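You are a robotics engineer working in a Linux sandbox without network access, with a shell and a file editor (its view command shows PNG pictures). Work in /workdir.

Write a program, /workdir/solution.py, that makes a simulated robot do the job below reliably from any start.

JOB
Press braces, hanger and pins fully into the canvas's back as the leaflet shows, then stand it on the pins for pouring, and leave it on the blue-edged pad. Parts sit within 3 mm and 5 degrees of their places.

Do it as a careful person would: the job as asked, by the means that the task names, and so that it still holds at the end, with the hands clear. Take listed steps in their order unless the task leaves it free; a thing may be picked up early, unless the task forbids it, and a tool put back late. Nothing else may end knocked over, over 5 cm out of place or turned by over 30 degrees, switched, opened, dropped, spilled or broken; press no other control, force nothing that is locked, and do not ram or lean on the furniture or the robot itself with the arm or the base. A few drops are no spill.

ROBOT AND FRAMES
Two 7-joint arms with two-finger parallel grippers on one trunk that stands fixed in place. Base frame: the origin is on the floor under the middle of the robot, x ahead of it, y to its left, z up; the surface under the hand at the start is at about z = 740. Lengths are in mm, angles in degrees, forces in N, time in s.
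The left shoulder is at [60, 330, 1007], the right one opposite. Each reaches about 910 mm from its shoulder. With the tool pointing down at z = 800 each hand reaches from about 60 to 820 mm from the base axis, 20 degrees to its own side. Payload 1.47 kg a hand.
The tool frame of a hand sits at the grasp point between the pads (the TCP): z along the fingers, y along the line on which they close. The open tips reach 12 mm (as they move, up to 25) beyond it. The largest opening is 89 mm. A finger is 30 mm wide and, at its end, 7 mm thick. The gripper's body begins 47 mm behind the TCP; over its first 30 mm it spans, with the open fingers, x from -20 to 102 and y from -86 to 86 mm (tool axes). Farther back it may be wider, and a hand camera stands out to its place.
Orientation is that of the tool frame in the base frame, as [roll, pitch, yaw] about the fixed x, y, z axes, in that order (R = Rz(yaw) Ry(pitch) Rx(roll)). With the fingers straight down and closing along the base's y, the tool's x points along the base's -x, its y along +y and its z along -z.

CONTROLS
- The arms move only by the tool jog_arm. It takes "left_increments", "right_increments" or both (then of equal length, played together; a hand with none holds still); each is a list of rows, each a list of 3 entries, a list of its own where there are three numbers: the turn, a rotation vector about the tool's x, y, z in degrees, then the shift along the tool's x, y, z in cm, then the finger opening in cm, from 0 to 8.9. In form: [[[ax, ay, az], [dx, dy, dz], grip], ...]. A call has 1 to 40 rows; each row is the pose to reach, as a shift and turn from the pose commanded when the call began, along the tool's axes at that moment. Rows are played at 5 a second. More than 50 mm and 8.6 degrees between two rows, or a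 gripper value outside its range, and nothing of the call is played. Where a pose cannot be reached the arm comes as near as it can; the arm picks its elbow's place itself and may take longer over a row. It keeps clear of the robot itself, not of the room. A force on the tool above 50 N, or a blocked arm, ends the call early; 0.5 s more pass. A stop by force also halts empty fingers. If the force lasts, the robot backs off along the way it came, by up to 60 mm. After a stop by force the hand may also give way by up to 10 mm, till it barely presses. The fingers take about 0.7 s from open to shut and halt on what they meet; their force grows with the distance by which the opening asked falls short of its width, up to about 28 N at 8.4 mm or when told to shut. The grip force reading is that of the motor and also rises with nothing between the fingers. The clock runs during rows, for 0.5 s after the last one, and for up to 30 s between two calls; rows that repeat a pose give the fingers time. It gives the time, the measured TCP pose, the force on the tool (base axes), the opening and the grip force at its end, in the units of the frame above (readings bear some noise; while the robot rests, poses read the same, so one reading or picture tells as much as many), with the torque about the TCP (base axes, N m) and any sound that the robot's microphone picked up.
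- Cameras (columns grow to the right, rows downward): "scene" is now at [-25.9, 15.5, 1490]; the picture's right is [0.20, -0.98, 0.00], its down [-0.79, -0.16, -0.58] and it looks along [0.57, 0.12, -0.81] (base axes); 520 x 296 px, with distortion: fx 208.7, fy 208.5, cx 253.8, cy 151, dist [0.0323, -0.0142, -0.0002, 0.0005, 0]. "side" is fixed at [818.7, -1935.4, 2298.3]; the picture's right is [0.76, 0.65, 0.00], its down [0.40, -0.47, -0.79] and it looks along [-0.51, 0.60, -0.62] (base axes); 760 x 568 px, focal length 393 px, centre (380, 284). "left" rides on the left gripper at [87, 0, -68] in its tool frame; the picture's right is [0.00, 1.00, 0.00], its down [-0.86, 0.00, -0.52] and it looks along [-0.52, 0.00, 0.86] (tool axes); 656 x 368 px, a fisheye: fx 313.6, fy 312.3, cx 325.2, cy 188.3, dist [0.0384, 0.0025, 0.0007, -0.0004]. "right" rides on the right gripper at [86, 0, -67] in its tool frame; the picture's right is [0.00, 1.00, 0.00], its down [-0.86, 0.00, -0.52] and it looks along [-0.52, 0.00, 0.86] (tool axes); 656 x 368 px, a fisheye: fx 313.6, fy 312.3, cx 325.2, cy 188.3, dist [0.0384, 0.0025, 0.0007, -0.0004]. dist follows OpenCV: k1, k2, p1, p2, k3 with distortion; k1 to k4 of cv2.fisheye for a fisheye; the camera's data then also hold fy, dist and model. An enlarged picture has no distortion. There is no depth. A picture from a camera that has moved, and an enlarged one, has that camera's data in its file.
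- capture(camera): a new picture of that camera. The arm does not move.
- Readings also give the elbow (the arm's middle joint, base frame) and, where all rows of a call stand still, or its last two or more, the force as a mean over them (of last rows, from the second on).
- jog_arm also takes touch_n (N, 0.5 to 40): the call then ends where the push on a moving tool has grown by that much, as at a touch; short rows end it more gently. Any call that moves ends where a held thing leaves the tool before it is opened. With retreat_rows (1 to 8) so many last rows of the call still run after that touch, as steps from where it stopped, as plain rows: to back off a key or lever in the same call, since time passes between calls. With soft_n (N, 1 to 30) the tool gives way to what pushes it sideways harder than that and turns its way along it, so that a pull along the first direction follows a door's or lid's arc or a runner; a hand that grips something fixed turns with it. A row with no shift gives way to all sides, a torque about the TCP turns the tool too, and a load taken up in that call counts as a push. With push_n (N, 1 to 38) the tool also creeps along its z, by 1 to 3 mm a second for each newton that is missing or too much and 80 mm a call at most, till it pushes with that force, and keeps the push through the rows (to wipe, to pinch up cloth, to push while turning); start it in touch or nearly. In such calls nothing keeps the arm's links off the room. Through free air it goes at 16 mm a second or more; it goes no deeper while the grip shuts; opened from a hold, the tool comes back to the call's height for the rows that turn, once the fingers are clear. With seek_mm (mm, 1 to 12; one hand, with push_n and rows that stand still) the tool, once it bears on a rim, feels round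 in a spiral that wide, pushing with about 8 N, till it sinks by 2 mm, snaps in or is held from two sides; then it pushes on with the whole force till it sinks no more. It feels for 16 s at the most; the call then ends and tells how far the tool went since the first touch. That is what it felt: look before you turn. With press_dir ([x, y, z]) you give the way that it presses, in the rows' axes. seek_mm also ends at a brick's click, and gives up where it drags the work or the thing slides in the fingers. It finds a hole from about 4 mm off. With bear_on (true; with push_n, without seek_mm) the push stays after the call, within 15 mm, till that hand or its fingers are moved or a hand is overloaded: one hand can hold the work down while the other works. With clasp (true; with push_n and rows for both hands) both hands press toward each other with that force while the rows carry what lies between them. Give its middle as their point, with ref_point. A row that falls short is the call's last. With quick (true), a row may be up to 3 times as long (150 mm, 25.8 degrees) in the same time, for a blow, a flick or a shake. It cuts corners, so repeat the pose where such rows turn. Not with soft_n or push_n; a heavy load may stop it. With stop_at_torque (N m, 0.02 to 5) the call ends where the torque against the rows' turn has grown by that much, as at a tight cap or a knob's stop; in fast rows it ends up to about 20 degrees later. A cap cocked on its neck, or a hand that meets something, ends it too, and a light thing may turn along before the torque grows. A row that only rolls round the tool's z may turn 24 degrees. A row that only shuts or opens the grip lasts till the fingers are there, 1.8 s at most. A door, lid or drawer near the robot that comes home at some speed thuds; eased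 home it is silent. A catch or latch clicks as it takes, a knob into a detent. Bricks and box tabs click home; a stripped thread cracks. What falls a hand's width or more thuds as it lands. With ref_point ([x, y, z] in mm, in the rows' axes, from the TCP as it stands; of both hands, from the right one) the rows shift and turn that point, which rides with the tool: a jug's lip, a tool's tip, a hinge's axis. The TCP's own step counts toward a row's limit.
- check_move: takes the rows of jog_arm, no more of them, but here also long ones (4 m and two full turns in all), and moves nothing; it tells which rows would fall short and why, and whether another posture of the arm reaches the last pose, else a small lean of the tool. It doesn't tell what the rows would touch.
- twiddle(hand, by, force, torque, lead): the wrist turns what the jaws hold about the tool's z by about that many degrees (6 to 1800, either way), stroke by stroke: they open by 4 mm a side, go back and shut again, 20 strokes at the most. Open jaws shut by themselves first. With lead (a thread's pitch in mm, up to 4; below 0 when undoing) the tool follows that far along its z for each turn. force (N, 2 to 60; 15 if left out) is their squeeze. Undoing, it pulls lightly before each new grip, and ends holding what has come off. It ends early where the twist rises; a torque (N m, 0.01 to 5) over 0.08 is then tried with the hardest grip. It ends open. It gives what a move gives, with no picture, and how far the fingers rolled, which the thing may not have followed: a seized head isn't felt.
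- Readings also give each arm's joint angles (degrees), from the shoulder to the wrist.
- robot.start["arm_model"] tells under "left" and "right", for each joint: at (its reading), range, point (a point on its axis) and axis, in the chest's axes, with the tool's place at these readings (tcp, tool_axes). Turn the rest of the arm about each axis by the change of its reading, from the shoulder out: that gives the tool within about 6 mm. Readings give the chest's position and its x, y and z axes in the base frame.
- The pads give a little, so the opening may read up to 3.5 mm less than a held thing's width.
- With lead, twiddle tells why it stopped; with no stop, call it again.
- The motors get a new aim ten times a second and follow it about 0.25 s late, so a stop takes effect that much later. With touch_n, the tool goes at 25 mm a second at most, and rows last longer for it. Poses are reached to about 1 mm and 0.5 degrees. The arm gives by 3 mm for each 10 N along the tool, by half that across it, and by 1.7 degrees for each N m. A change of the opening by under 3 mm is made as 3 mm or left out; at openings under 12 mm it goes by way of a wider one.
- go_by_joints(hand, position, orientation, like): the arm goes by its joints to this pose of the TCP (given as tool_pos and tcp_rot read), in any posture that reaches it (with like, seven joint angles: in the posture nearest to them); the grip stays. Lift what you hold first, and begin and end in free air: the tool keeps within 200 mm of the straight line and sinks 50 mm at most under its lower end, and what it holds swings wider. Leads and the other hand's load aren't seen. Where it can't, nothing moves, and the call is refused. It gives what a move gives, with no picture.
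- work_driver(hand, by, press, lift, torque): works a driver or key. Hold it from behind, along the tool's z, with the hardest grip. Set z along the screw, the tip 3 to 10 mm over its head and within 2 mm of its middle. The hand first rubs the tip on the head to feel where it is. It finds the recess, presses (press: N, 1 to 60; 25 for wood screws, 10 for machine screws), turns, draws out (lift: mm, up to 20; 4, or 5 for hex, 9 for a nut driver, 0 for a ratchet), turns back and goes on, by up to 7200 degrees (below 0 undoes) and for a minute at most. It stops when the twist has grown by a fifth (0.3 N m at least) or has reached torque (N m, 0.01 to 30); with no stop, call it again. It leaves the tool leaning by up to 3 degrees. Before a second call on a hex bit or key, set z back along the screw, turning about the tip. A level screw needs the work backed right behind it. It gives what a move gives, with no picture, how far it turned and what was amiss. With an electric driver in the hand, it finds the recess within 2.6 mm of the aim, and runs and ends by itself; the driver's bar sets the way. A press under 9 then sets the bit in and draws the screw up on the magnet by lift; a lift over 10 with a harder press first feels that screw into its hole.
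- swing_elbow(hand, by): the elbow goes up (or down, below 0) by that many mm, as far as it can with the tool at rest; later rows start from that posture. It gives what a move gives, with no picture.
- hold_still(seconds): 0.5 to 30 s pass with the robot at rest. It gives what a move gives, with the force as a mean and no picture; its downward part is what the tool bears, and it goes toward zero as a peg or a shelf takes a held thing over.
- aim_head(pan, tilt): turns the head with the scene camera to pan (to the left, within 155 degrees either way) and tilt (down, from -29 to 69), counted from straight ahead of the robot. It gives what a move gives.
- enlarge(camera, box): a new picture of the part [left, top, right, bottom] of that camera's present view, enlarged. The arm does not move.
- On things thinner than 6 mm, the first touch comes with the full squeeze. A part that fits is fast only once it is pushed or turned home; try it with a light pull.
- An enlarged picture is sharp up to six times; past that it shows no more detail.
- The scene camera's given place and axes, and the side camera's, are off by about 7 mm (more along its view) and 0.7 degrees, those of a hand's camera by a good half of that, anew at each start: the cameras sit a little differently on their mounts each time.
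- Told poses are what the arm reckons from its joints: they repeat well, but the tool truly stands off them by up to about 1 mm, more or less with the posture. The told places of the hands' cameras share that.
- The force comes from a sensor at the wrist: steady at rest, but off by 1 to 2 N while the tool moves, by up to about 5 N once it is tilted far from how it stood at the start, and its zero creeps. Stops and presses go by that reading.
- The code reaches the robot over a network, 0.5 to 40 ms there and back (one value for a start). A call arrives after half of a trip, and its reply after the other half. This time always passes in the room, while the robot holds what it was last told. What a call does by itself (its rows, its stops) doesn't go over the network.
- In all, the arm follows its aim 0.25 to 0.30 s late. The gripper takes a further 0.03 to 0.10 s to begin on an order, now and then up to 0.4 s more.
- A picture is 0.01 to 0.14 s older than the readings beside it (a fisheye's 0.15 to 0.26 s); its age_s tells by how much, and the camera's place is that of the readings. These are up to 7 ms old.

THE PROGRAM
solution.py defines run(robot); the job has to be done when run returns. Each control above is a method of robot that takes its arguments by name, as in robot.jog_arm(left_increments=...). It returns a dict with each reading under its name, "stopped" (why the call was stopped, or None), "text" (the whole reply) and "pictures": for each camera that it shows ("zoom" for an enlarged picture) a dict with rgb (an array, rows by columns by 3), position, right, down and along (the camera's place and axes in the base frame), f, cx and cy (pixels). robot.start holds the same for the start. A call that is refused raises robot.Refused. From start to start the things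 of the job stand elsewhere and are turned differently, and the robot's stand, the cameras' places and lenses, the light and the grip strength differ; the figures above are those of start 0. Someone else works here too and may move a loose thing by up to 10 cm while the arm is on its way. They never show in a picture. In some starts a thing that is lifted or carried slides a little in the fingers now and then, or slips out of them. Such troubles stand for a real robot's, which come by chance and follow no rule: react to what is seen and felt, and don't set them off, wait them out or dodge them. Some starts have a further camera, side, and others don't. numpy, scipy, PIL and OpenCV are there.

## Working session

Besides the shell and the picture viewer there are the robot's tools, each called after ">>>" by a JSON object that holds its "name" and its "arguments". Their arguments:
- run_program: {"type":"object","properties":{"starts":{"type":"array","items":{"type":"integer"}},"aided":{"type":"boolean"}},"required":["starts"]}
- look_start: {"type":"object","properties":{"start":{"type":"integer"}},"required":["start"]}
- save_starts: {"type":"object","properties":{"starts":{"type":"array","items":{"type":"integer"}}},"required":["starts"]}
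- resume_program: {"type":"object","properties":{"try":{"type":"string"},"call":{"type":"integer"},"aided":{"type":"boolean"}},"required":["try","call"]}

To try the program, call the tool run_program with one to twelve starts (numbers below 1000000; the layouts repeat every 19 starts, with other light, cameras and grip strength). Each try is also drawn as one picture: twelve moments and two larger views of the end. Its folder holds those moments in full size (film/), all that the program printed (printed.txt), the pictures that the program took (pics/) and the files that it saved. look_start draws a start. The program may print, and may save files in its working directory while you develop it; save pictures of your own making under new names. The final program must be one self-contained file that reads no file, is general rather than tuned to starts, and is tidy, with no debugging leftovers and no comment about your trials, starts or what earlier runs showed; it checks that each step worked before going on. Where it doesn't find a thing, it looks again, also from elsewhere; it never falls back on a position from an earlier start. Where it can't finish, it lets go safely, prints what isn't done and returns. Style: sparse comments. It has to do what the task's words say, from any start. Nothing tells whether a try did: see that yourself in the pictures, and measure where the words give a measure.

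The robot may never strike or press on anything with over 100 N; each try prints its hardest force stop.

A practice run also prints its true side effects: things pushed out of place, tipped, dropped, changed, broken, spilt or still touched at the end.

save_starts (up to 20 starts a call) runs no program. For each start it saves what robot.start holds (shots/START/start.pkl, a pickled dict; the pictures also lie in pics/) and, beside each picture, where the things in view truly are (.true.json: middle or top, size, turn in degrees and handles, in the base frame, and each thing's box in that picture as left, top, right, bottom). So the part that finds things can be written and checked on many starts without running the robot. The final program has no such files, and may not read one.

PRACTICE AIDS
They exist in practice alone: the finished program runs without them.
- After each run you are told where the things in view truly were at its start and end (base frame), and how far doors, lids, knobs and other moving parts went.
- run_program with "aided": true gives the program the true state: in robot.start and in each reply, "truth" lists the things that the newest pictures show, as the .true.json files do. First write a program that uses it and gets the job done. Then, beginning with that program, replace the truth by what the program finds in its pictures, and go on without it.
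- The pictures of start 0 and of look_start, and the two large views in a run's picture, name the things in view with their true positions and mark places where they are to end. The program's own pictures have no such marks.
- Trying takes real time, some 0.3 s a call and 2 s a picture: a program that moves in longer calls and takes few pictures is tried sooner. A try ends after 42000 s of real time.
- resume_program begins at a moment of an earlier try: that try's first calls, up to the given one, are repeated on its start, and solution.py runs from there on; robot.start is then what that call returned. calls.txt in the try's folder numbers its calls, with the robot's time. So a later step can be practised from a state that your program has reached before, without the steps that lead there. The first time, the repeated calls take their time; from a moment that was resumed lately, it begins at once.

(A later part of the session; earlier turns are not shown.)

View /workdir/runs/047_start56/film.png

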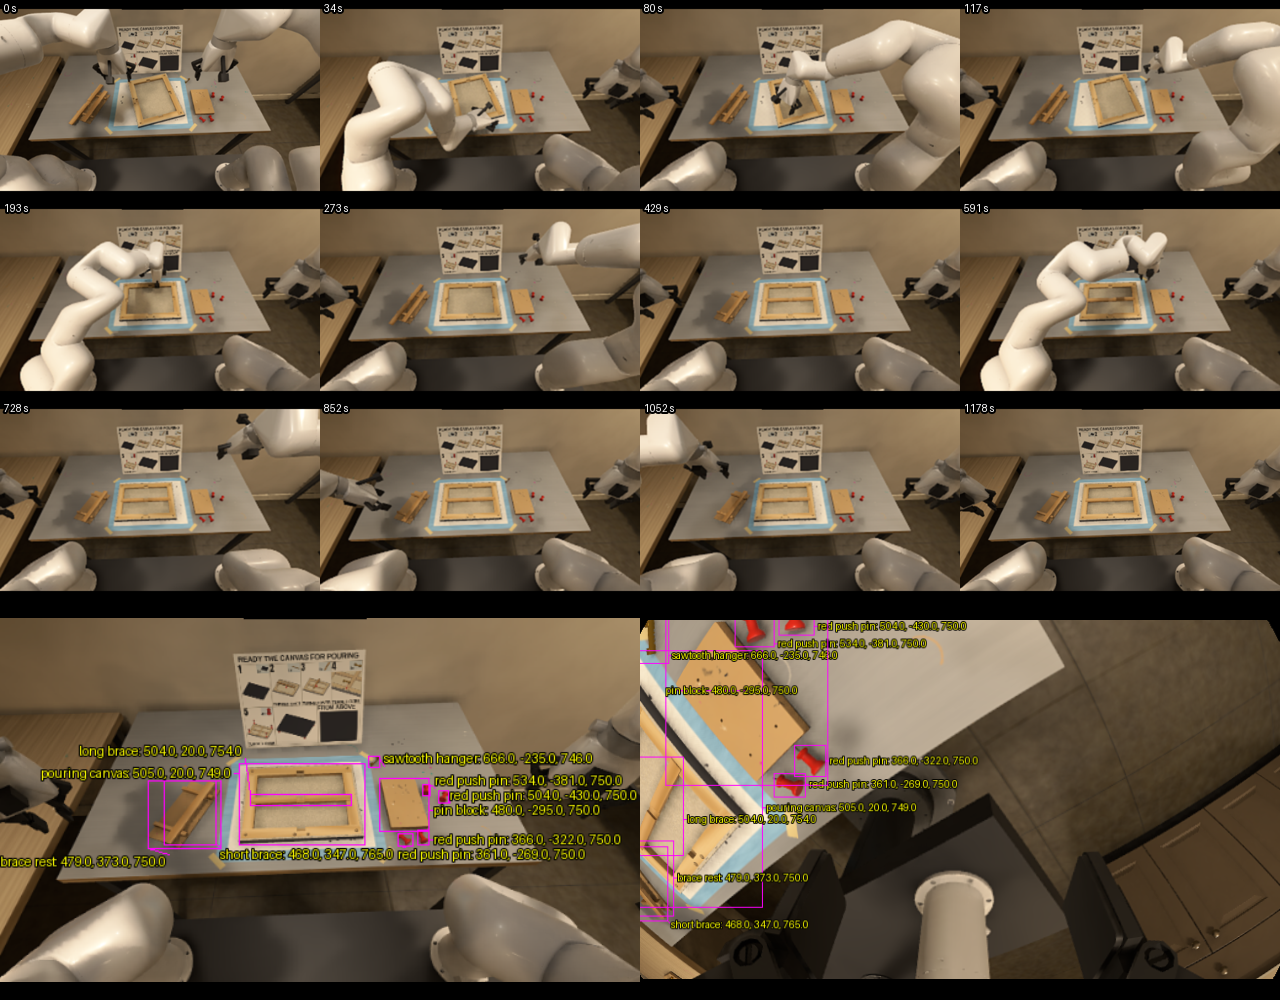

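```bash
cd /workdir && cat src/g_press.py src/g_canvas.py && cat src/a_base.py
```

```text
def lowest_finger(pose, gap):
    balls = finger_balls(gap)
    return (pose(balls[:, :3])[:, 2] - balls[:, 3]).min()


def cramped(bench, pose, gap, name):
    """The cost of bringing the open fingers down to a pose round the named thing; high where they would touch."""
    room = finger_room([pose.moved(z * Z) for z in (0, 8, 18)], gap, bench.boxes(but=(name, 'canvas cloth'))).min()
    return max(0, 6 - room) / 2 if room > 1 and lowest_finger(pose, gap) > TABLE + 0.5 else 99


def approach(bench, hand, options):
    """Brings the hand over the cheapest grip that it has room for and can reach; tells that option.

    An option is the thing's name and pose, the grip in its frame, the width gripped and a cost.
    """
    ranked = []
    for name, pose, grip, width, cost in options:
        crowding, worn = cramped(bench, pose @ grip, width + 9, name), bench.worn(pose @ grip)
        if crowding < 20 and worn < 8:
            ranked.append((cost + crowding + worn, (name, pose, grip, width)))
    ranked.sort(key=lambda option: option[0])
    for batch in (ranked[:25], ranked[25:200]):
        ways = [[(pose @ grip).moved(z * Z) for z in (70, 0)] for _, (_, pose, grip, _) in batch]
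        found = batch and hand.plan(ways, [cost for cost, _ in batch], batch[0][1][3] + 9)
        if found:
            bench.tried.append(ways[found.number][1])
            hand.travel(ways[found.number][0], found.posture)
            return batch[found.number][1]
    return None


def pinch_at(hand, pose, width, name):
    """Lowers the open fingers round a thing and shuts them on it."""
    def put_back():
        hand.begin([[pose.moved(45 * Z)]])
        hand.feel(pose, 4)

    hand.go(pose.moved(20 * Z))
    hand.settle(pose.moved(20 * Z), 1)
    if hand.feel(pose, 4) > 2.5:
        raise Trouble('the fingers met something over the ' + name)
    hand.take(name, width, put_back)


def put_aside(bench, hand, points, pitches=(0,)):
    """Lays a small thing, whose outermost points are given in the tool's frame, on a free spot that is easy to reach.

    The hand is turned by one of the pitches about the line on which it closes.
    """
    spots = bench.pad([(x, y, 0) for x in range(-150, 121, 15) for y in range(-440, 100, 15)])
    room = np.min([box_distance(box, spots + 10 * Z) for box in bench.boxes()], 0)
    cost = np.maximum(0, 75 - room) / 8 + np.abs(np.linalg.norm((spots - bench.right.shoulder)[:, :2], axis=1) - 470) / 60
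    options = [(k, a, pitch) for k in np.argsort(cost)[:36:6] for a in (0, 50, -50, 100, -100) for pitch in pitches]
    poses = []
    for k, a, pitch in options:
        R = turn(Z, a) @ hand.pose.R @ turn(Y, pitch)
        thing = points @ R.T
        poses.append(Pose(spots[k] - np.append(thing.mean(0)[:2], thing[:, 2].min()), R))
    pose = poses[hand.begin([[p.moved(50 * Z), p] for p in poses], [cost[k] + abs(a) / 100 for k, a, _ in options])]
    hand.go(pose.moved(15 * Z))
    hand.feel(pose.moved(0.5 * Z), 3)
    hand.release(50)


def fingertips_at(place, azimuth, lean):
    """The pose of a shut hand that bears on a place from above."""
    return Pose(place, tool_axes(azimuth, lean)) @ Pose((13 * np.sign(lean), 0, -tip(0) - 2 * np.tan(np.radians(abs(lean)))))


def drag_clear(bench, name, spots):
    """Draws a thing that the fingers have no room to grip into the open, by bearing lightly on a spot on its top."""
    boxes, thing = bench.boxes(but=(name, 'canvas cloth')), bench.things[name]
    outline = thing.pose(along_edges(rectangle(*thing.half[:2]), 10)[0])
    way = max((28 * heading(a) for a in range(0, 360, 15)),
              key=lambda way: np.minimum(np.min([box_distance(box, outline + way) for box in boxes], 0), 25).mean())
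    poses = [(fingertips_at(spot, a, lean), lean / 8) for spot in spots for a in range(0, 360, 30) for lean in (0, 15)]
    costs = [cost + bench.worn(pose) + max(0, 3 - finger_room([pose, pose.moved(way)], 0, boxes).min()) for pose, cost in poses]
    ways = [[pose.moved(45 * Z), pose, pose.moved(way)] for pose, _ in poses]
    hand = min((bench.left, bench.right), key=lambda hand: norm(hand.shoulder - thing.pose.p))
    bench.use(hand).grip(0)
    above, pose, _ = ways[hand.begin(ways, costs, skip=(name,))]
    bench.tried.append(pose)
    dbg('drag', name, pose, way)  #DBG
    hand.go(pose.moved(12 * Z))
    hand.feel(pose.moved(-4 * Z), 2)
    hand.push(2.5, [hand.pose.moved(share * way) for share in np.linspace(0, 1, 15)])
    hand.go(above.moved(way), speed=80)


def bring_fingertips(bench, place, skip):
    """Brings a shut hand over a place, as upright as can be; tells the hand, its azimuth and its lean."""
    for leans in ((0,), (5, 10), (16, 24)):
        options = [(a, lean) for lean in leans for a in (0, -40, 40, -80, 80)]
        for hand in sorted((bench.left, bench.right), key=lambda h: norm(h.pose.p - place) + 2 * norm(h.shoulder - place)):
            out = bearing(place - hand.shoulder)
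            poses = [fingertips_at(place, out + a, lean) for a, lean in options]
            found = hand.plan([[pose.moved(40 * Z), pose.moved(-12 * Z)] for pose in poses],
                              [lean / 4 + abs(a) / 200 for a, lean in options], 0, skip)
            if found:
                bench.use(hand).travel(poses[found.number].moved(40 * Z), found.posture)
                return hand, out + options[found.number][0], options[found.number][1]
    raise Trouble('no hand reaches the place to press')


def press(bench, spot, name):
    """Presses on a spot, given in the canvas's frame, ever harder until the part snaps home; tells how proud it stands."""
    for _ in range(3):
        hand, azimuth, lean = bring_fingertips(bench, bench.canvas(spot), ('canvas', 'fitted ' + name))
        hand.grip(0)
        if bench.check_canvas(hand.look(bench.canvas(spot), 130)):
            break
        bench.see_canvas(hand)
    else:
        raise Trouble('the canvas is not where it was')
    pose = fingertips_at(bench.canvas(spot), azimuth, lean)
    hand.go(pose.moved(15 * Z))
    if hand.move(pose.moved(-5 * Z), speed=20, touch_n=4):
        dbg('press', hand.side, lean, name, spot, hand.pose.p[2] - pose.p[2])  #DBG
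        for force in (12, 20, 26, 32, 38, 38):
            if force == 12 or not bench.snaps:
                hand.push(force, [hand.pose] * 10, soft_n=1)
                dbg('   ', force, hand.force, hand.pose.p - pose.p, bench.snaps)  #DBG
    proud = hand.pose.p[2] - pose.p[2]
    hand.ease_off()
    hand.go(pose.moved(40 * Z))
    return proud


def fit(bench, name, lay, spots, box):
    """Lays a part in its seat, unless it lies there already, and presses it until it is heard to snap home."""
    if name not in bench.fitted and not bench.snaps:
        lay()
    bench.fitted[name] = box
    bench.put_canvas(bench.canvas)
    for spot in spots:
        proud = press(bench, spot, name)
        if bench.snaps:
            bench.readings['snaps'] = 0
            return
        if proud < -3.5:
            break
    del bench.fitted[name]
    bench.put_canvas(bench.canvas)
    raise Trouble('the %s did not snap home' % name)


def wiggle(hand, part, force, radius, twist=0.0):
    """Bears down lightly while the held part goes round a widening spiral, so that it drops into its seat."""
    here = hand.pose
    angles, radii = 0.8 * np.arange(39), np.linspace(0.3, 1, 39)
    hand.push(force, [here.swung(turn(Z, twist * r * np.sin(1.7 * a)), part).moved(radius * r * heading(np.degrees(a)))
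                      for a, r in zip(angles, radii)] + [here])


def pinch(place, R, gap, depth):
    """The tool pose whose fingertips, at that gap, reach by depth past a place between them."""
    return Pose(place + R[:, 2] * (depth - tip(gap)), R)


def bar_grip(bar, offset, azimuth, lean=0.0):
    """A grip from above across one of the canvas's four bars, in the canvas's frame."""
    place = (offset, CANVAS[1 - bar % 2] - BAR / 2, 3.5 - THICK + 15 * np.sin(np.radians(abs(lean))))
    return flat(0, 0, 0, 90 * bar) @ pinch(np.array(place), tool_axes(azimuth, lean), BAR, 0)


def take_bar(bench, hand, grip, put_back):
    """Grips the canvas, starting from above the grip."""
    hand.grip(BAR + 18)
    before = bench.canvas
    bench.tried.append(before @ grip)
    if not bench.check_canvas(hand.look(before(grip.p + 15 * grip.R[:, 2]), 130)) or bench.canvas.apart(before)[0] > 5:
        raise Trouble('the canvas is not where it was')
    pose = bench.canvas @ grip
    hand.go(pose.moved(20 * Z))
    if hand.feel(pose) > 3:
        raise Trouble('the fingers met something over the canvas')
    hand.take('canvas', BAR, put_back)


def clear_place(bench, yaw, cost):
    """The cheapest place on the pad for the canvas at that yaw that keeps well clear of other things."""
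    rim = along_edges(rectangle(*CANVAS, -8), 15)[0]
    boxes = bench.boxes(but=WHOLE)
    nearest = np.abs(PIN_HOLES @ turn(Z, yaw)[0]).max() + 5 - PAD[0]

    def badness(pose):
        room = min(box_distance(box, pose(rim)).min() for box in boxes)
        return max(0, 40 - room) + 10 * max(0, 18 - room) + cost(pose)

    return min((bench.pad @ flat(x, y, THICK, yaw) for x in np.arange(nearest, 1, 10) for y in range(-100, 61, 10)), key=badness)


def work_place(bench, yaw):
    def cost(pose):
        far = np.linalg.norm((pose(PIN_HOLES) - bench.right.shoulder)[:, :2], axis=1).max()
        return max(0, far - 800) / 4 + abs(pose.p[0] - 520) / 20 + abs(pose.p[1] - bench.pad.p[1]) / 20

    return clear_place(bench, yaw, cost)


def carry_canvas(bench, goal):
    """Lifts the canvas by a bar and lays it at the goal; tells whether a hand could do that in one go."""
    start, lift, boxes = bench.canvas, 50 * Z, bench.boxes(but=WHOLE)
    swing = min(bench.pad([(x, y, THICK) for x in (-70, -50, -85) for y in range(-40, 41, 10)]),
                key=lambda p: max(0, norm(CANVAS) + 15 - min(box_distance(b, p) for b in boxes)) + norm(p - goal.p) / 20) + lift
    twist = wrap(goal.yaw - start.yaw)
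    paths = []
    for angle in [twist] + [twist - np.sign(twist) * 360] * (abs(twist) > 150):
        turning = [flat(*swing, start.yaw + a) for a in np.linspace(0, angle, 7)] if abs(angle) > 12 else []
        paths.append([start.moved(60 * Z), start, start.moved(lift), *turning, goal.moved(lift), goal])
    grips = [(bar_grip(bar, s * offset, azimuth, lean), bar % 2 + offset / 50 + abs(lean) / 8)
             for bar in range(4) for offset in ((46, 85), (34, 65))[bar % 2] for s in (1, -1)
             for azimuth in (0, 180) for lean in (0, 15, -15)]
    options = [(path, grip, cost + bench.worn(start @ grip)) for path in paths for grip, cost in grips
               if finger_room([start @ grip], BAR + 18, bench.boxes(but=BARE))[0] > 2
               and finger_room([goal @ grip], BAR + 18, boxes)[0] > 2]
    for hand in (bench.left, bench.right):
        found = hand.plan([[pose @ grip for pose in path] for path, grip, _ in options], [o[2] for o in options],
                          BAR + 18, skip=WHOLE)
        if found:
            break
    else:
        return False
    path, grip, _ = options[found.number]
    bench.use(hand).travel(path[0] @ grip, found.posture)
    take_bar(bench, hand, grip, lambda: hand.feel(Pose(np.append(hand.pose.p[:2], (start @ grip).p[2]), hand.pose.R), 8))
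    hand.go(*[pose @ grip for pose in path[2:-1]], (goal @ grip).moved(8 * Z), speed=100, spin=25)
    hand.feel(goal @ grip, 8)
    bench.put_canvas(goal)
    hand.grip(BAR + 18)
    hand.go(hand.pose.moved(60 * Z))
    return True


def lay_out_canvas(bench, yaw=90, leeway=15):
    """Brings the canvas to where both hands reach it; at the usual yaw it lies across in front of the robot."""
    goal, bench.facing = work_place(bench, yaw), yaw
    for _ in range(4):
        bench.see_canvas(bench.left)
        length, angle = bench.canvas.apart(goal)
        dbg('lay out', goal, length, angle)  #DBG
        if length < leeway and angle < leeway / 4 and lies_level(bench.canvas):
            return
        stops = sorted((work_place(bench, yaw + a) for a in (90, -90)), key=lambda stop: bench.canvas.apart(stop)[1])
        if not any(carry_canvas(bench, stop) for stop in [goal] + stops):
            break
    raise Trouble('the canvas could not be laid out')


"""Fit braces, hanger and pins to a pouring canvas and stand it on its pins on the pad."""
from collections import namedtuple
from contextlib import contextmanager, suppress
from functools import lru_cache
from itertools import product

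import cv2
import numpy as np
from scipy.optimize import least_squares
from scipy.spatial.transform import Rotation

TABLE = 740.0
PAD = np.array([195.0, 240.0])
PAD_BORDER = 30.0
BLOCK = np.array([55.0, 90.0, 10.0])

# The canvas's frame: origin in the middle of its back, x along it, y toward the hanger, z out of the back.
CANVAS = np.array([177.8, 139.7])
THICK = 18.0
BAR = 38.0
CLOTH = 4.0
BACK = TABLE + THICK
PIN_HOLES = np.array([[158.8, 120.6, 0], [-158.8, 120.6, 0], [-158.8, -120.6, 0], [158.8, -120.6, 0]])
HANGER_HOLES = np.array([[19.0, 125.9, 0], [-19.0, 125.9, 0]])

X, Y, Z = np.eye(3)


class Trouble(Exception):
    """A step did not work out."""


def turn(axis, degrees):
    return Rotation.from_rotvec(np.asarray(axis, float) * degrees, degrees=True).as_matrix()


def turned(vector):
    return Rotation.from_rotvec(vector, degrees=True).as_matrix()


def turn_vector(R):
    return Rotation.from_matrix(R).as_rotvec(degrees=True)


def norm(v):
    return float(np.linalg.norm(v))


def unit(v):
    return np.asarray(v, float) / norm(v)


def heading(degrees):
    return turn(Z, degrees)[:, 0]


def bearing(v):
    return float(np.degrees(np.arctan2(v[1], v[0])))


def wrap(degrees, period=360.0):
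    return (degrees + period / 2) % period - period / 2


class Pose:
    def __init__(self, p=(0, 0, 0), R=np.eye(3)):
        self.p, self.R = np.array(p, float), np.array(R, float)

    def __matmul__(self, other):
        return Pose(self.p + self.R @ other.p, self.R @ other.R)

    def __call__(self, points):
        return np.asarray(points, float) @ self.R.T + self.p

    def inv(self):
        return Pose(-self.R.T @ self.p, self.R.T)

    def moved(self, shift):
        return Pose(self.p + shift, self.R)

    def swung(self, R, about):
        return Pose(about + R @ (self.p - about), R @ self.R)

    def toward(self, other, share):
        return Pose(self.p + share * (other.p - self.p), self.R @ turned(share * turn_vector(self.R.T @ other.R)))

    def apart(self, other):
        return norm(other.p - self.p), norm(turn_vector(self.R.T @ other.R))

    @property
    def yaw(self):
        return bearing(self.R[:, 0])

    def __repr__(self):  #DBG
        return '<%s %s>' % (np.round(self.p, 1), np.round(Rotation.from_matrix(self.R).as_euler('xyz', degrees=True), 1))  #DBG


def flat(x, y, z, yaw):
    return Pose((x, y, z), turn(Z, yaw))


def lies_level(pose):
    return pose.R[2, 2] > 0.9997


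def tool_axes(azimuth, lean=0.0):
    """Fingers down with the camera toward the azimuth; a lean swings the fingers toward the camera's side."""
    return turn(Z, azimuth) @ turn(Y, -lean) @ np.diag([1.0, -1.0, -1.0])


Box = namedtuple('Box', 'pose half')


def box_distance(box, points):
    d = np.abs((points - box.pose.p) @ box.pose.R) - box.half
    return np.linalg.norm(np.maximum(d, 0), axis=-1) + np.minimum(d.max(-1), 0)
```

```bash
cd /workdir && cat src/d_outline.py src/e_sight.py src/b_picture.py
```

```text
def loop(corners, z=0.0):
    points = [(x, y, z) for x, y in corners]
    return list(zip(points, points[1:] + points[:1]))


def rectangle(a, b, z=0.0, x=0.0, y=0.0):
    return loop([(x + a, y + b), (x - a, y + b), (x - a, y - b), (x + a, y - b)], z)


def corners(half):
    return np.array([(x, y, z) for x in (1, -1) for y in (1, -1) for z in (1, -1)]) * half


def along_edges(edges, step):
    """Points spread along the edges, and the edges' directions there."""
    points, directions = [], []
    for a, b in np.array(edges, float):
        n = max(1, round(norm(b - a) / step))
        points += [a + (b - a) * (k + 0.5) / n for k in range(n)]
        directions += [unit(b - a)] * n
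    return np.array(points), np.array(directions)


def edge_field(pictures, grid, faint):
    """The direction of the edges in a plan view, as a vector of twice the angle and of a length up to one."""
    total, seen = 0, 0
    for picture in pictures:
        rgb, shown = picture.plan_view(grid)
        level = cv2.GaussianBlur(np.log(rgb + 12), (0, 0), 0.7)
        gx, gy = (cv2.Sobel(level, -1, dx, 1 - dx, scale=1 / 8) for dx in (1, 0))
        field = cv2.GaussianBlur(np.dstack([(gy * gy - gx * gx).sum(2), -2 * (gx * gy).sum(2)]), (0, 0), 0.6)
        shown = cv2.erode(shown.astype(np.uint8), np.ones((5, 5)))[..., None]
        total = total + shown * field / (np.linalg.norm(field, axis=2, keepdims=True) + 3 * faint ** 2)
        seen = seen + shown
    return (total / np.maximum(seen, 1)).astype(np.float32)


def match(image, grid, template, yaws, count, apart):
    """The best places of a template, which is a function of the yaw, in a plan view: (score, pose), best first."""
    best, best_yaw = np.full(image.shape[:2], -9.0), np.zeros(image.shape[:2])
    for yaw in yaws:
        pattern = template(yaw).astype(np.float32)
        n = len(pattern) // 2
        score = cv2.matchTemplate(cv2.copyMakeBorder(image, n, n, n, n, cv2.BORDER_CONSTANT), pattern, cv2.TM_CCORR)
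        best_yaw[score > best] = yaw
        best = np.maximum(best, score)
    found = []
    for _ in range(count):
        row, column = np.unravel_index(best.argmax(), best.shape)
        found.append((best[row, column], Pose(grid.at(column, row), grid.pose.R @ turn(Z, best_yaw[row, column]))))
        cv2.circle(best, (int(column), int(row)), int(apart / grid.step), -9.0, -1)
    return found


def search(pictures, grid, edges, yaws, count=1, apart=20.0, faint=0.03, absent=()):
    """Where a flat outline lies in the grid's plane; the absent edges count against a place."""
    points, directions = along_edges(list(edges) + list(absent), grid.step / 2)
    present = len(along_edges(edges, grid.step / 2)[0])
    weights = np.where(np.arange(len(points)) < present, 1, -1)[:, None] / present
    n = int(np.linalg.norm(points[:, :2], axis=1).max() / grid.step) + 2

    def template(yaw):
        at = np.round(points @ turn(Z, yaw).T / grid.step).astype(int) + n
        angle = 2 * (np.arctan2(directions[:, 1], directions[:, 0]) + np.radians(yaw))
        pattern = np.zeros((2 * n + 1, 2 * n + 1, 2))
        np.add.at(pattern, (at[:, 1], at[:, 0]), np.stack([np.cos(angle), np.sin(angle)], 1) * weights)
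        return pattern

    return match(edge_field(pictures, grid, faint), grid, template, yaws, count, apart)


def search_patch(image, grid, inside, around, radius, yaws, count=1, apart=20.0):
    """Where a plan view is higher inside a shape than around it; both are tests on x and y."""
    near = Grid(Pose(), radius, grid.step)

    def template(yaw):
        x, y, _ = np.moveaxis(near.points @ turn(Z, yaw), -1, 0)
        plus, minus = inside(x, y), around(x, y) & ~inside(x, y)
        return plus / plus.sum() - minus / minus.sum()

    return match(image.astype(np.float32), grid, template, yaws, count, apart)


def within(a, b):
    return lambda x, y: (np.abs(x) < a) & (np.abs(y) < b)


def nudged(pose, by):
    """Shifted and turned in its own axes."""
    return pose @ Pose(by[:3], turned(by[3:]))


def edges_near(picture, points, directions, reach, faint):
    """For points on an outline: which are shown, the edge found near each, its normal, the scale and its strength."""
    uv = picture.project(points)
    tangent = picture.project(points + directions) - uv
    tangent /= np.linalg.norm(tangent, axis=1, keepdims=True) + 1e-9
    normal = tangent[:, ::-1] * (1, -1)
    scale = picture.f / np.linalg.norm(points - picture.camera.p, axis=1)
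    span = max(2.5, reach * np.median(scale))
    offsets = np.arange(-np.ceil(2 * span) - 4, np.ceil(2 * span) + 5) / 2
    probes = uv[:, None] + offsets[:, None] * normal[:, None]
    shown = picture.shows(probes).all(1)
    level = sum(picture.sample(probes + s * tangent[:, None]) for s in (-2, -1, 0, 1, 2)) / 5
    level /= level.mean(1, keepdims=True) + 12
    slope = np.linalg.norm(level[:, 4:] + level[:, 3:-1] - level[:, 1:-3] - level[:, :-4], axis=2) / 3
    offsets = offsets[2:-2]
    left, middle, right = slope[:, :-2], slope[:, 1:-1], slope[:, 2:]
    worth = (middle >= left) * (middle > right) * np.sqrt(middle) * np.exp(-(offsets[1:-1] / span) ** 2)
    pick = np.arange(len(uv)), worth.argmax(1)
    fine = 0.25 * (left - right)[pick] / np.minimum((left - 2 * middle + right)[pick], -1e-9)
    strength = (worth[pick] > 0) * middle[pick] ** 2 / (middle[pick] ** 2 + 3 * faint ** 2)
    return shown, uv + (offsets[1:-1][pick[1]] + np.clip(fine, -0.5, 0.5))[:, None] * normal, normal, scale, strength


LEVEL, FIXED = (20, 20, 0.01, 0.01, 0.01, 20), (0.01,) * 6


def fit_outline(pictures, pose, edges, reaches=(4, 2, 1), doubt=LEVEL, step=3.0, faint=0.02):
    """Moves an outline onto the pictures' edges, each way as freely as the doubt says.

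    Tells the pose, and the share of the outline in view that lies on an edge.
    """
    points, directions = along_edges(edges, step)
    doubt, by, share = np.array(doubt, float), np.zeros(6), 0.0
    for reach in reaches:
        now = nudged(pose, by)
        found = [edges_near(p, now(points), directions @ now.R.T, reach, faint) for p in pictures]
        weight = np.concatenate([strength[shown] for shown, _, _, _, strength in found])
        if len(weight) < 8:
            return pose, 0.0

        def misses(by):
            at = nudged(pose, by)(points)
            return np.concatenate([(((p.project(at) - uv) * normal).sum(1) / scale)[shown]
                                   for p, (shown, uv, normal, scale, _) in zip(pictures, found)])

        for _ in range(5):
            miss = misses(by)
            J = np.stack([misses(by + 0.01 * d) - miss for d in np.eye(6)], 1) / 0.01
            w = weight / (1 + (3 * miss / reach) ** 2) / reach ** 2
            by = by - np.linalg.solve(J.T * w @ J + np.diag(doubt ** -2), J.T * w @ miss + by / doubt ** 2)
        share = float(np.mean(weight * np.exp(-(1.5 * misses(by) / reach) ** 2)))
    return nudged(pose, by), share


def refit(pictures, pose, edges, shifts, *arguments):
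    """The best of several fits, begun from the pose shifted in its own axes; near ones are preferred."""
    fits = [fit_outline(pictures, pose @ Pose(shift), edges, *arguments) for shift in shifts]
    return max(fits, key=lambda fit: fit[1] - 0.015 * norm(fit[0].p - pose.p))


FRAME = rectangle(*CANVAS) + rectangle(*(CANVAS - BAR))
POCKETS = [edge for yaw, inner, end in ((0, 139.8, 153.8), (90, 101.7, 115.4), (180, 139.8, 153.8), (270, 101.7, 115.4))
           for edge in flat(0, 0, 0, yaw)(loop([(inner, 12.85), (end, 12.85), (end, -12.85), (inner, -12.85)])[:3])]
RINGS = np.vstack([PIN_HOLES, HANGER_HOLES])
PAD_EDGES = rectangle(*PAD) + rectangle(*(PAD - PAD_BORDER))

# The leaflet leans back from its foot; its largest black drawing is this far along and up the sheet.
SHEET = Pose(R=turn(X, 62))
SHEET_HALF = np.array([210.0, 150.0])
DRAWING, DRAWING_HALF = np.array([123.5, 66.0, 0.0]), np.array([66.5, 52.0])


def brightness(rgb):
    return np.log(rgb.mean(-1) + 8)


def find_pad(picture):
    grid = Grid(flat(600, 50, TABLE, 0), (400, 500), 5)
    rgb, shown = picture.plan_view(grid)
    blue = np.log(rgb[..., 2] + 12) - np.log(rgb[..., 0] + 12)
    outer, inner = within(*PAD), within(*(PAD - PAD_BORDER))
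    score, pad = search_patch(np.clip(blue - np.median(blue[shown]), 0, 0.5) * shown, grid,
                              lambda x, y: outer(x, y) & ~inner(x, y), within(*(PAD + 30)), 350, range(-45, 45, 3))[0]
    dbg('pad', score, pad, fit_outline([picture], pad, PAD_EDGES, (10, 5, 3), step=10))  #DBG
    return fit_outline([picture], pad, PAD_EDGES, (10, 5, 3), step=10)[0] if score > 0.06 else None


def find_leaflet(picture, pad):
    """The pose of the leaflet's foot, which stands behind the pad."""
    edges, fits = SHEET(rectangle(*SHEET_HALF, y=SHEET_HALF[1]) + 3 * rectangle(*DRAWING_HALF, 0, *DRAWING[:2])), []
    for behind in (170, 240):
        grid = Grid(flat(pad.p[0] + behind, pad.p[1], TABLE, -90) @ SHEET @ Pose((0, 70, 0)), (480, 160), 4)
        dark = -brightness(picture.plan_view(grid)[0])
        for score, drawing in search_patch(dark, grid, within(*DRAWING_HALF), within(*(DRAWING_HALF + 16)), 90, [0], 2, 100):
            middle = picture.on_level(picture.project(drawing.p), TABLE + SHEET(DRAWING)[2])
            starts = [Pose(middle - turn(Z, yaw) @ SHEET(DRAWING), turn(Z, yaw)) for yaw in range(-110, -65, 5)]
            fits += [fit_outline([picture], start, edges, (14, 8, 5), step=10) for start in starts if score > 0.5]
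    foot, share = max(fits, key=lambda fit: fit[1], default=(None, 0))
    dbg('leaflet', foot, share)  #DBG
    return foot if share > 0.45 else None


def back_up(picture, canvas):
    """Whether the canvas shows its wooden bars."""
    rgb = picture.sample(picture.project(canvas(along_edges(rectangle(*(CANVAS - BAR / 2)), 20)[0]))[None])[0] + 8
    dbg('back up', np.median(rgb[:, 0] / rgb[:, 2]))  #DBG
    return np.median(rgb[:, 0] / rgb[:, 2]) > 1.4


def find_ring(picture, place, reach):
    """Where in the picture the dark ring round a hole of the canvas is."""
    grid, spot = Grid(Pose(place), reach + 6.5, 0.25), Grid(Pose(), 6.5, 0.25)
    rgb, shown = picture.plan_view(grid)
    if shown.mean() < 0.5:
        return None
    radius, pixel = np.hypot(spot.x, spot.y), norm(place - picture.camera.p) / picture.f
    ring = np.where(radius < 3.55, np.clip(1.5 * pixel - 0.3, 0, 0.75), radius < 4.95)
    pattern = cv2.GaussianBlur(-ring.astype(np.float32), (0, 0), max(2, 3 * pixel))
    score = cv2.matchTemplate(np.ascontiguousarray(rgb[..., 0]), pattern, cv2.TM_CCOEFF_NORMED)
    row, column = np.unravel_index(score.argmax(), score.shape)
    inside = 0 < row < len(score) - 1 and 0 < column < len(score) - 1
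    if score.max() < 0.6 or not inside or not shown[row:row + len(ring), column:column + len(ring)].all():
        return None
    lines = score[row, column - 1:column + 2], score[row - 1:row + 2, column]
    fine = [0.5 * (a - c) / min(a - 2 * b + c, -1e-9) for a, b, c in lines]
    return picture.project(grid.at(*(spot.count + (column, row) + fine)))


def find_rings(picture, canvas, reach, rings):
    found = [(picture, ring, find_ring(picture, canvas(ring), reach)) for ring in rings]
    return [f for f in found if f[2] is not None]


def fit_rings(sights, canvas):
    def misses(by):
        pose = canvas @ flat(by[0], by[1], 0, by[2])
        return np.concatenate([(p.on_level(uv, BACK) - pose(ring))[:2] for p, ring, uv in sights] + [by / (50, 50, 1)])

    by = least_squares(misses, np.zeros(3), loss='soft_l1', f_scale=0.4).x
    return canvas @ flat(by[0], by[1], 0, by[2])


def fit_camera(sights, canvas):
    """How a hand's camera sits off its told place, and where the canvas is, from rings seen from several sides."""
    def misses(by):
        pose = canvas @ flat(by[6], by[7], 0, by[8])
        for picture, _, _ in sights:
            picture.camera = nudged(picture.told, by[:6])
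        return np.concatenate([(p.on_level(uv, BACK) - pose(ring))[:2] for p, ring, uv in sights] +
                              [by[:3] / 12, by[3:6] / 1.5])

    by = least_squares(misses, np.zeros(9), loss='soft_l1', f_scale=0.5).x
    by = least_squares(misses, by, loss='cauchy', f_scale=0.7).x
    allowed = [0.7 + norm(p.camera.p - canvas(ring)) / 130 for p, ring, _ in sights]
    agreeing = (np.linalg.norm(misses(by)[:-6].reshape(-1, 2), axis=1) < allowed).sum()
    return nudged(Pose(), by[:6]), canvas @ flat(by[6], by[7], 0, by[8]), agreeing


# A brace's frame: origin in the middle of its upper face, x along it.
Brace = namedtuple('Brace', 'name half seat')
LONG = Brace('long brace', np.array([153.5, 12.5, 5.0]), Pose())
SHORT = Brace('short brace', np.array([115.0, 12.5, 5.0]), flat(0, 0, 0, 90))


def brace_edges(brace):
    edges = rectangle(*brace.half[:2])
    return edges + 3 * edges[1::2]


def woodiness(rgb):
    return np.log(np.maximum(rgb[..., 0] - rgb[..., 2], 0) + 25)


def find_brace(pictures, brace, area):
    """The brace's pose, and how well the faintest of its sides and ends shows."""
    def wood(grid):
        views = [picture.plan_view(grid) for picture in pictures]
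        seen = sum(shown for _, shown in views)
        return np.ma.array(sum(woodiness(rgb) * shown for rgb, shown in views) / np.maximum(seen, 1), mask=seen == 0)

    a, b, _ = brace.half
    beyond = [((s * (a + 6), y, 0), (s * (a + 46), y, 0)) for s in (1, -1) for y in (b, -b)]
    yaws, fits = np.arange(0, 180, 1.5), []
    for height in (28, 13):
        grid = Grid(area.pose.moved(height * Z), area.half, 2)
        table = np.ma.median(wood(grid))
        found = search(pictures, grid, brace_edges(brace), yaws, 4, 12, absent=beyond)
        found += search_patch((wood(grid) - table).filled(0), grid, within(a, b), within(a + 30, b + 8), a + 35, yaws, 3, 12)
        for _, pose in found:
            pose, _ = fit_outline(pictures, pose, brace_edges(brace), (8, 4, 2, 1), (8, 5, 10, 0.01, 3, 3))
            level = [wood(Grid(pose @ Pose((x, 0, 0)), (8, 8), 2)).filled(0).mean() for x in (a - 12, 12 - a, a + 12, -a - 12)]
            wooden = min(level[:2]) > table + 0.1 and min(np.subtract(level[:2], level[2:])) > -0.15
            fits.append((pose, wooden * min(fit_outline(pictures, pose, [e], (1.2,), FIXED, 2)[1] for e in rectangle(a, b))))
    dbg(brace.name, [(round(float(s), 2), p) for p, s in sorted(fits, key=lambda f: -f[1])[:4]])  #DBG
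    return max(fits, key=lambda fit: fit[1])


# The hanger's frame: origin in the middle of its back, x along it, y toward its teeth, z away from its prongs.
HANGER = np.array([24.5, 6.0, 8.0])
PRONG = 8.0
HANGER_SEAT = flat(0, HANGER_HOLES[0, 1], HANGER[2], 180)

# The ways in which the hanger lies, each in a frame on the ground under its middle.
Lie = namedtuple('Lie', 'hanger height sides edges')
ON_SIDE = Lie(Pose((0, -4, 6), turn(X, 90)), 12, (-4, 12),
              loop([(24.5, -4), (24.5, 4), (14.5, 4), (14.5, -2.5), (-14.5, -2.5), (-14.5, 4), (-24.5, 4), (-24.5, -4)], 12) +
              [((x + side, 5.5, 6), (x + side, 10.5, 6)) for x in (19, -19) for side in (1.25, -1.25)])
ON_BACK = Lie(Pose(R=turn(X, 180)), 8, (-6, 6),
              rectangle(5, 6, 8, 19.5) + rectangle(5, 6, 8, -19.5) + [((-13, y, 1.5), (13, y, 1.5)) for y in (6, -6)])


def brassiness(picture, grid):
    rgb, shown = picture.plan_view(grid)
    return shown * (rgb[..., 1] - rgb[..., 2]) / (rgb[..., 0] + 20)


def find_brass(pictures, area):
    grid = Grid(area.pose.moved(10 * Z), area.half, 1.5)
    brass = np.max([brassiness(picture, grid) for picture in pictures], 0)
    return [pose.p for score, pose in match(brass, grid, lambda _: np.full((3, 3), 1 / 9), [0], 3, 60) if score > 0.35]


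def brass_at(picture, ground):
    return np.percentile(brassiness(picture, Grid(ground @ Pose(6 * Z), (28, 12), 1)), 96) > 0.37


def find_hanger(pictures, place):
    """The way in which the hanger lies near a place, and that way's frame; None if it is not there."""
    fits = []
    for lie, level in product((ON_SIDE, ON_BACK), (TABLE + 1, BACK)):
        grid = Grid(flat(*place[:2], level + lie.height, 0), 55, 0.7)
        for (_, top), slope in product(search(pictures, grid, lie.edges, range(0, 360, 3), 2, 8), (None, 0, 19, -19)):
            start, tilt = top.moved(-lie.height * Z), 0.01 if slope is None else 10
            if slope:
                start = start.moved((8 if level < BACK else -7) * Z) @ Pose(R=turn(Y, slope))
            ground, share = fit_outline(pictures, start, lie.edges, (4, 3, 1.5, 0.8), (2, 2, 3, tilt, tilt, 4), 1)
            if share > 0.35 and any(brass_at(picture, ground) for picture in pictures):
                fits.append((share - tilt / 120, lie, ground))
    dbg('hanger fits', [(round(s, 2), lie.height, g) for s, lie, g in sorted(fits, key=lambda f: -f[0])[:5]])  #DBG
    return max(fits, key=lambda fit: fit[0])[1:] if fits else None


def find_block(pictures, area):
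    grid = Grid(area.pose.moved(Z * 2 * BLOCK[2]), area.half, 2.5)
    score, pose = search(pictures, grid, rectangle(*BLOCK[:2]), range(0, 180, 2))[0]
    return fit_outline(pictures, pose, rectangle(*BLOCK[:2]))[0] if score > 0.6 else None


class Picture:
    """An enlarged picture, which is free of distortion, with its camera's pose."""

    def __init__(self, data, correction=Pose()):
        u, _, vt = np.linalg.svd(np.array([data['right'], data['down'], data['along']], float).T)
        self.told = Pose(data['position'], u @ vt)
        self.camera = self.told @ correction
        self.f, self.centre = data['f'], np.array([data['cx'], data['cy']]) - 0.5
        self.rgb = np.asarray(data['rgb'], np.float32)
        self.hidden = np.zeros(self.rgb.shape[:2], np.uint8)

    def project(self, points):
        q = (np.asarray(points, float) - self.camera.p) @ self.camera.R
        return q[..., :2] / np.maximum(q[..., 2:], 1.0) * self.f + self.centre

    def rays(self, uv):
        xy = (np.asarray(uv, float) - self.centre) / self.f
        return np.concatenate([xy, np.ones(xy.shape[:-1] + (1,))], -1) @ self.camera.R.T

    def on_level(self, uv, z):
        d = self.rays(uv)
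        return self.camera.p + d * (z - self.camera.p[2]) / d[..., 2:]

    def hide(self, points):
        uv = np.clip(self.project(points), -5000, 5000).astype(np.int32)
        cv2.fillConvexPoly(self.hidden, cv2.convexHull(uv), 1)

    def shows(self, uv):
        h, w = self.hidden.shape
        u, v = np.round(np.clip(uv[..., 0], -1, w)).astype(int), np.round(np.clip(uv[..., 1], -1, h)).astype(int)
        inside = (u > 0) & (v > 0) & (u < w - 1) & (v < h - 1)
        return inside & (self.hidden[np.clip(v, 0, h - 1), np.clip(u, 0, w - 1)] == 0)

    def sample(self, uv, image=None):
        uv = uv.astype(np.float32)
        return cv2.remap(self.rgb if image is None else image, uv[..., 0], uv[..., 1], cv2.INTER_LINEAR,
                         borderMode=cv2.BORDER_REPLICATE)

    def plan_view(self, grid):
        """The colours at a grid's points, and where the picture shows them."""
        uv = self.project(grid.points)
        step = grid.step * self.f / norm(grid.pose.p - self.camera.p)
        image = cv2.GaussianBlur(self.rgb, (0, 0), 0.4 * step) if step > 1.5 else self.rgb
        return self.sample(uv, image), self.shows(uv)


class Grid:
    """Points on a plane; columns run along the pose's x, rows along its y."""

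    def __init__(self, pose, half, step):
        self.pose, self.step = pose, step
        self.count = np.ceil(np.broadcast_to(half, 2) / step).astype(int)
        self.x, self.y = np.meshgrid(*(np.arange(-n, n + 1) * step for n in self.count))
        self.points = pose(np.stack([self.x, self.y, 0 * self.x], -1))

    def at(self, column, row):
        return self.pose(np.append((np.array([column, row]) - self.count) * self.step, 0))
```

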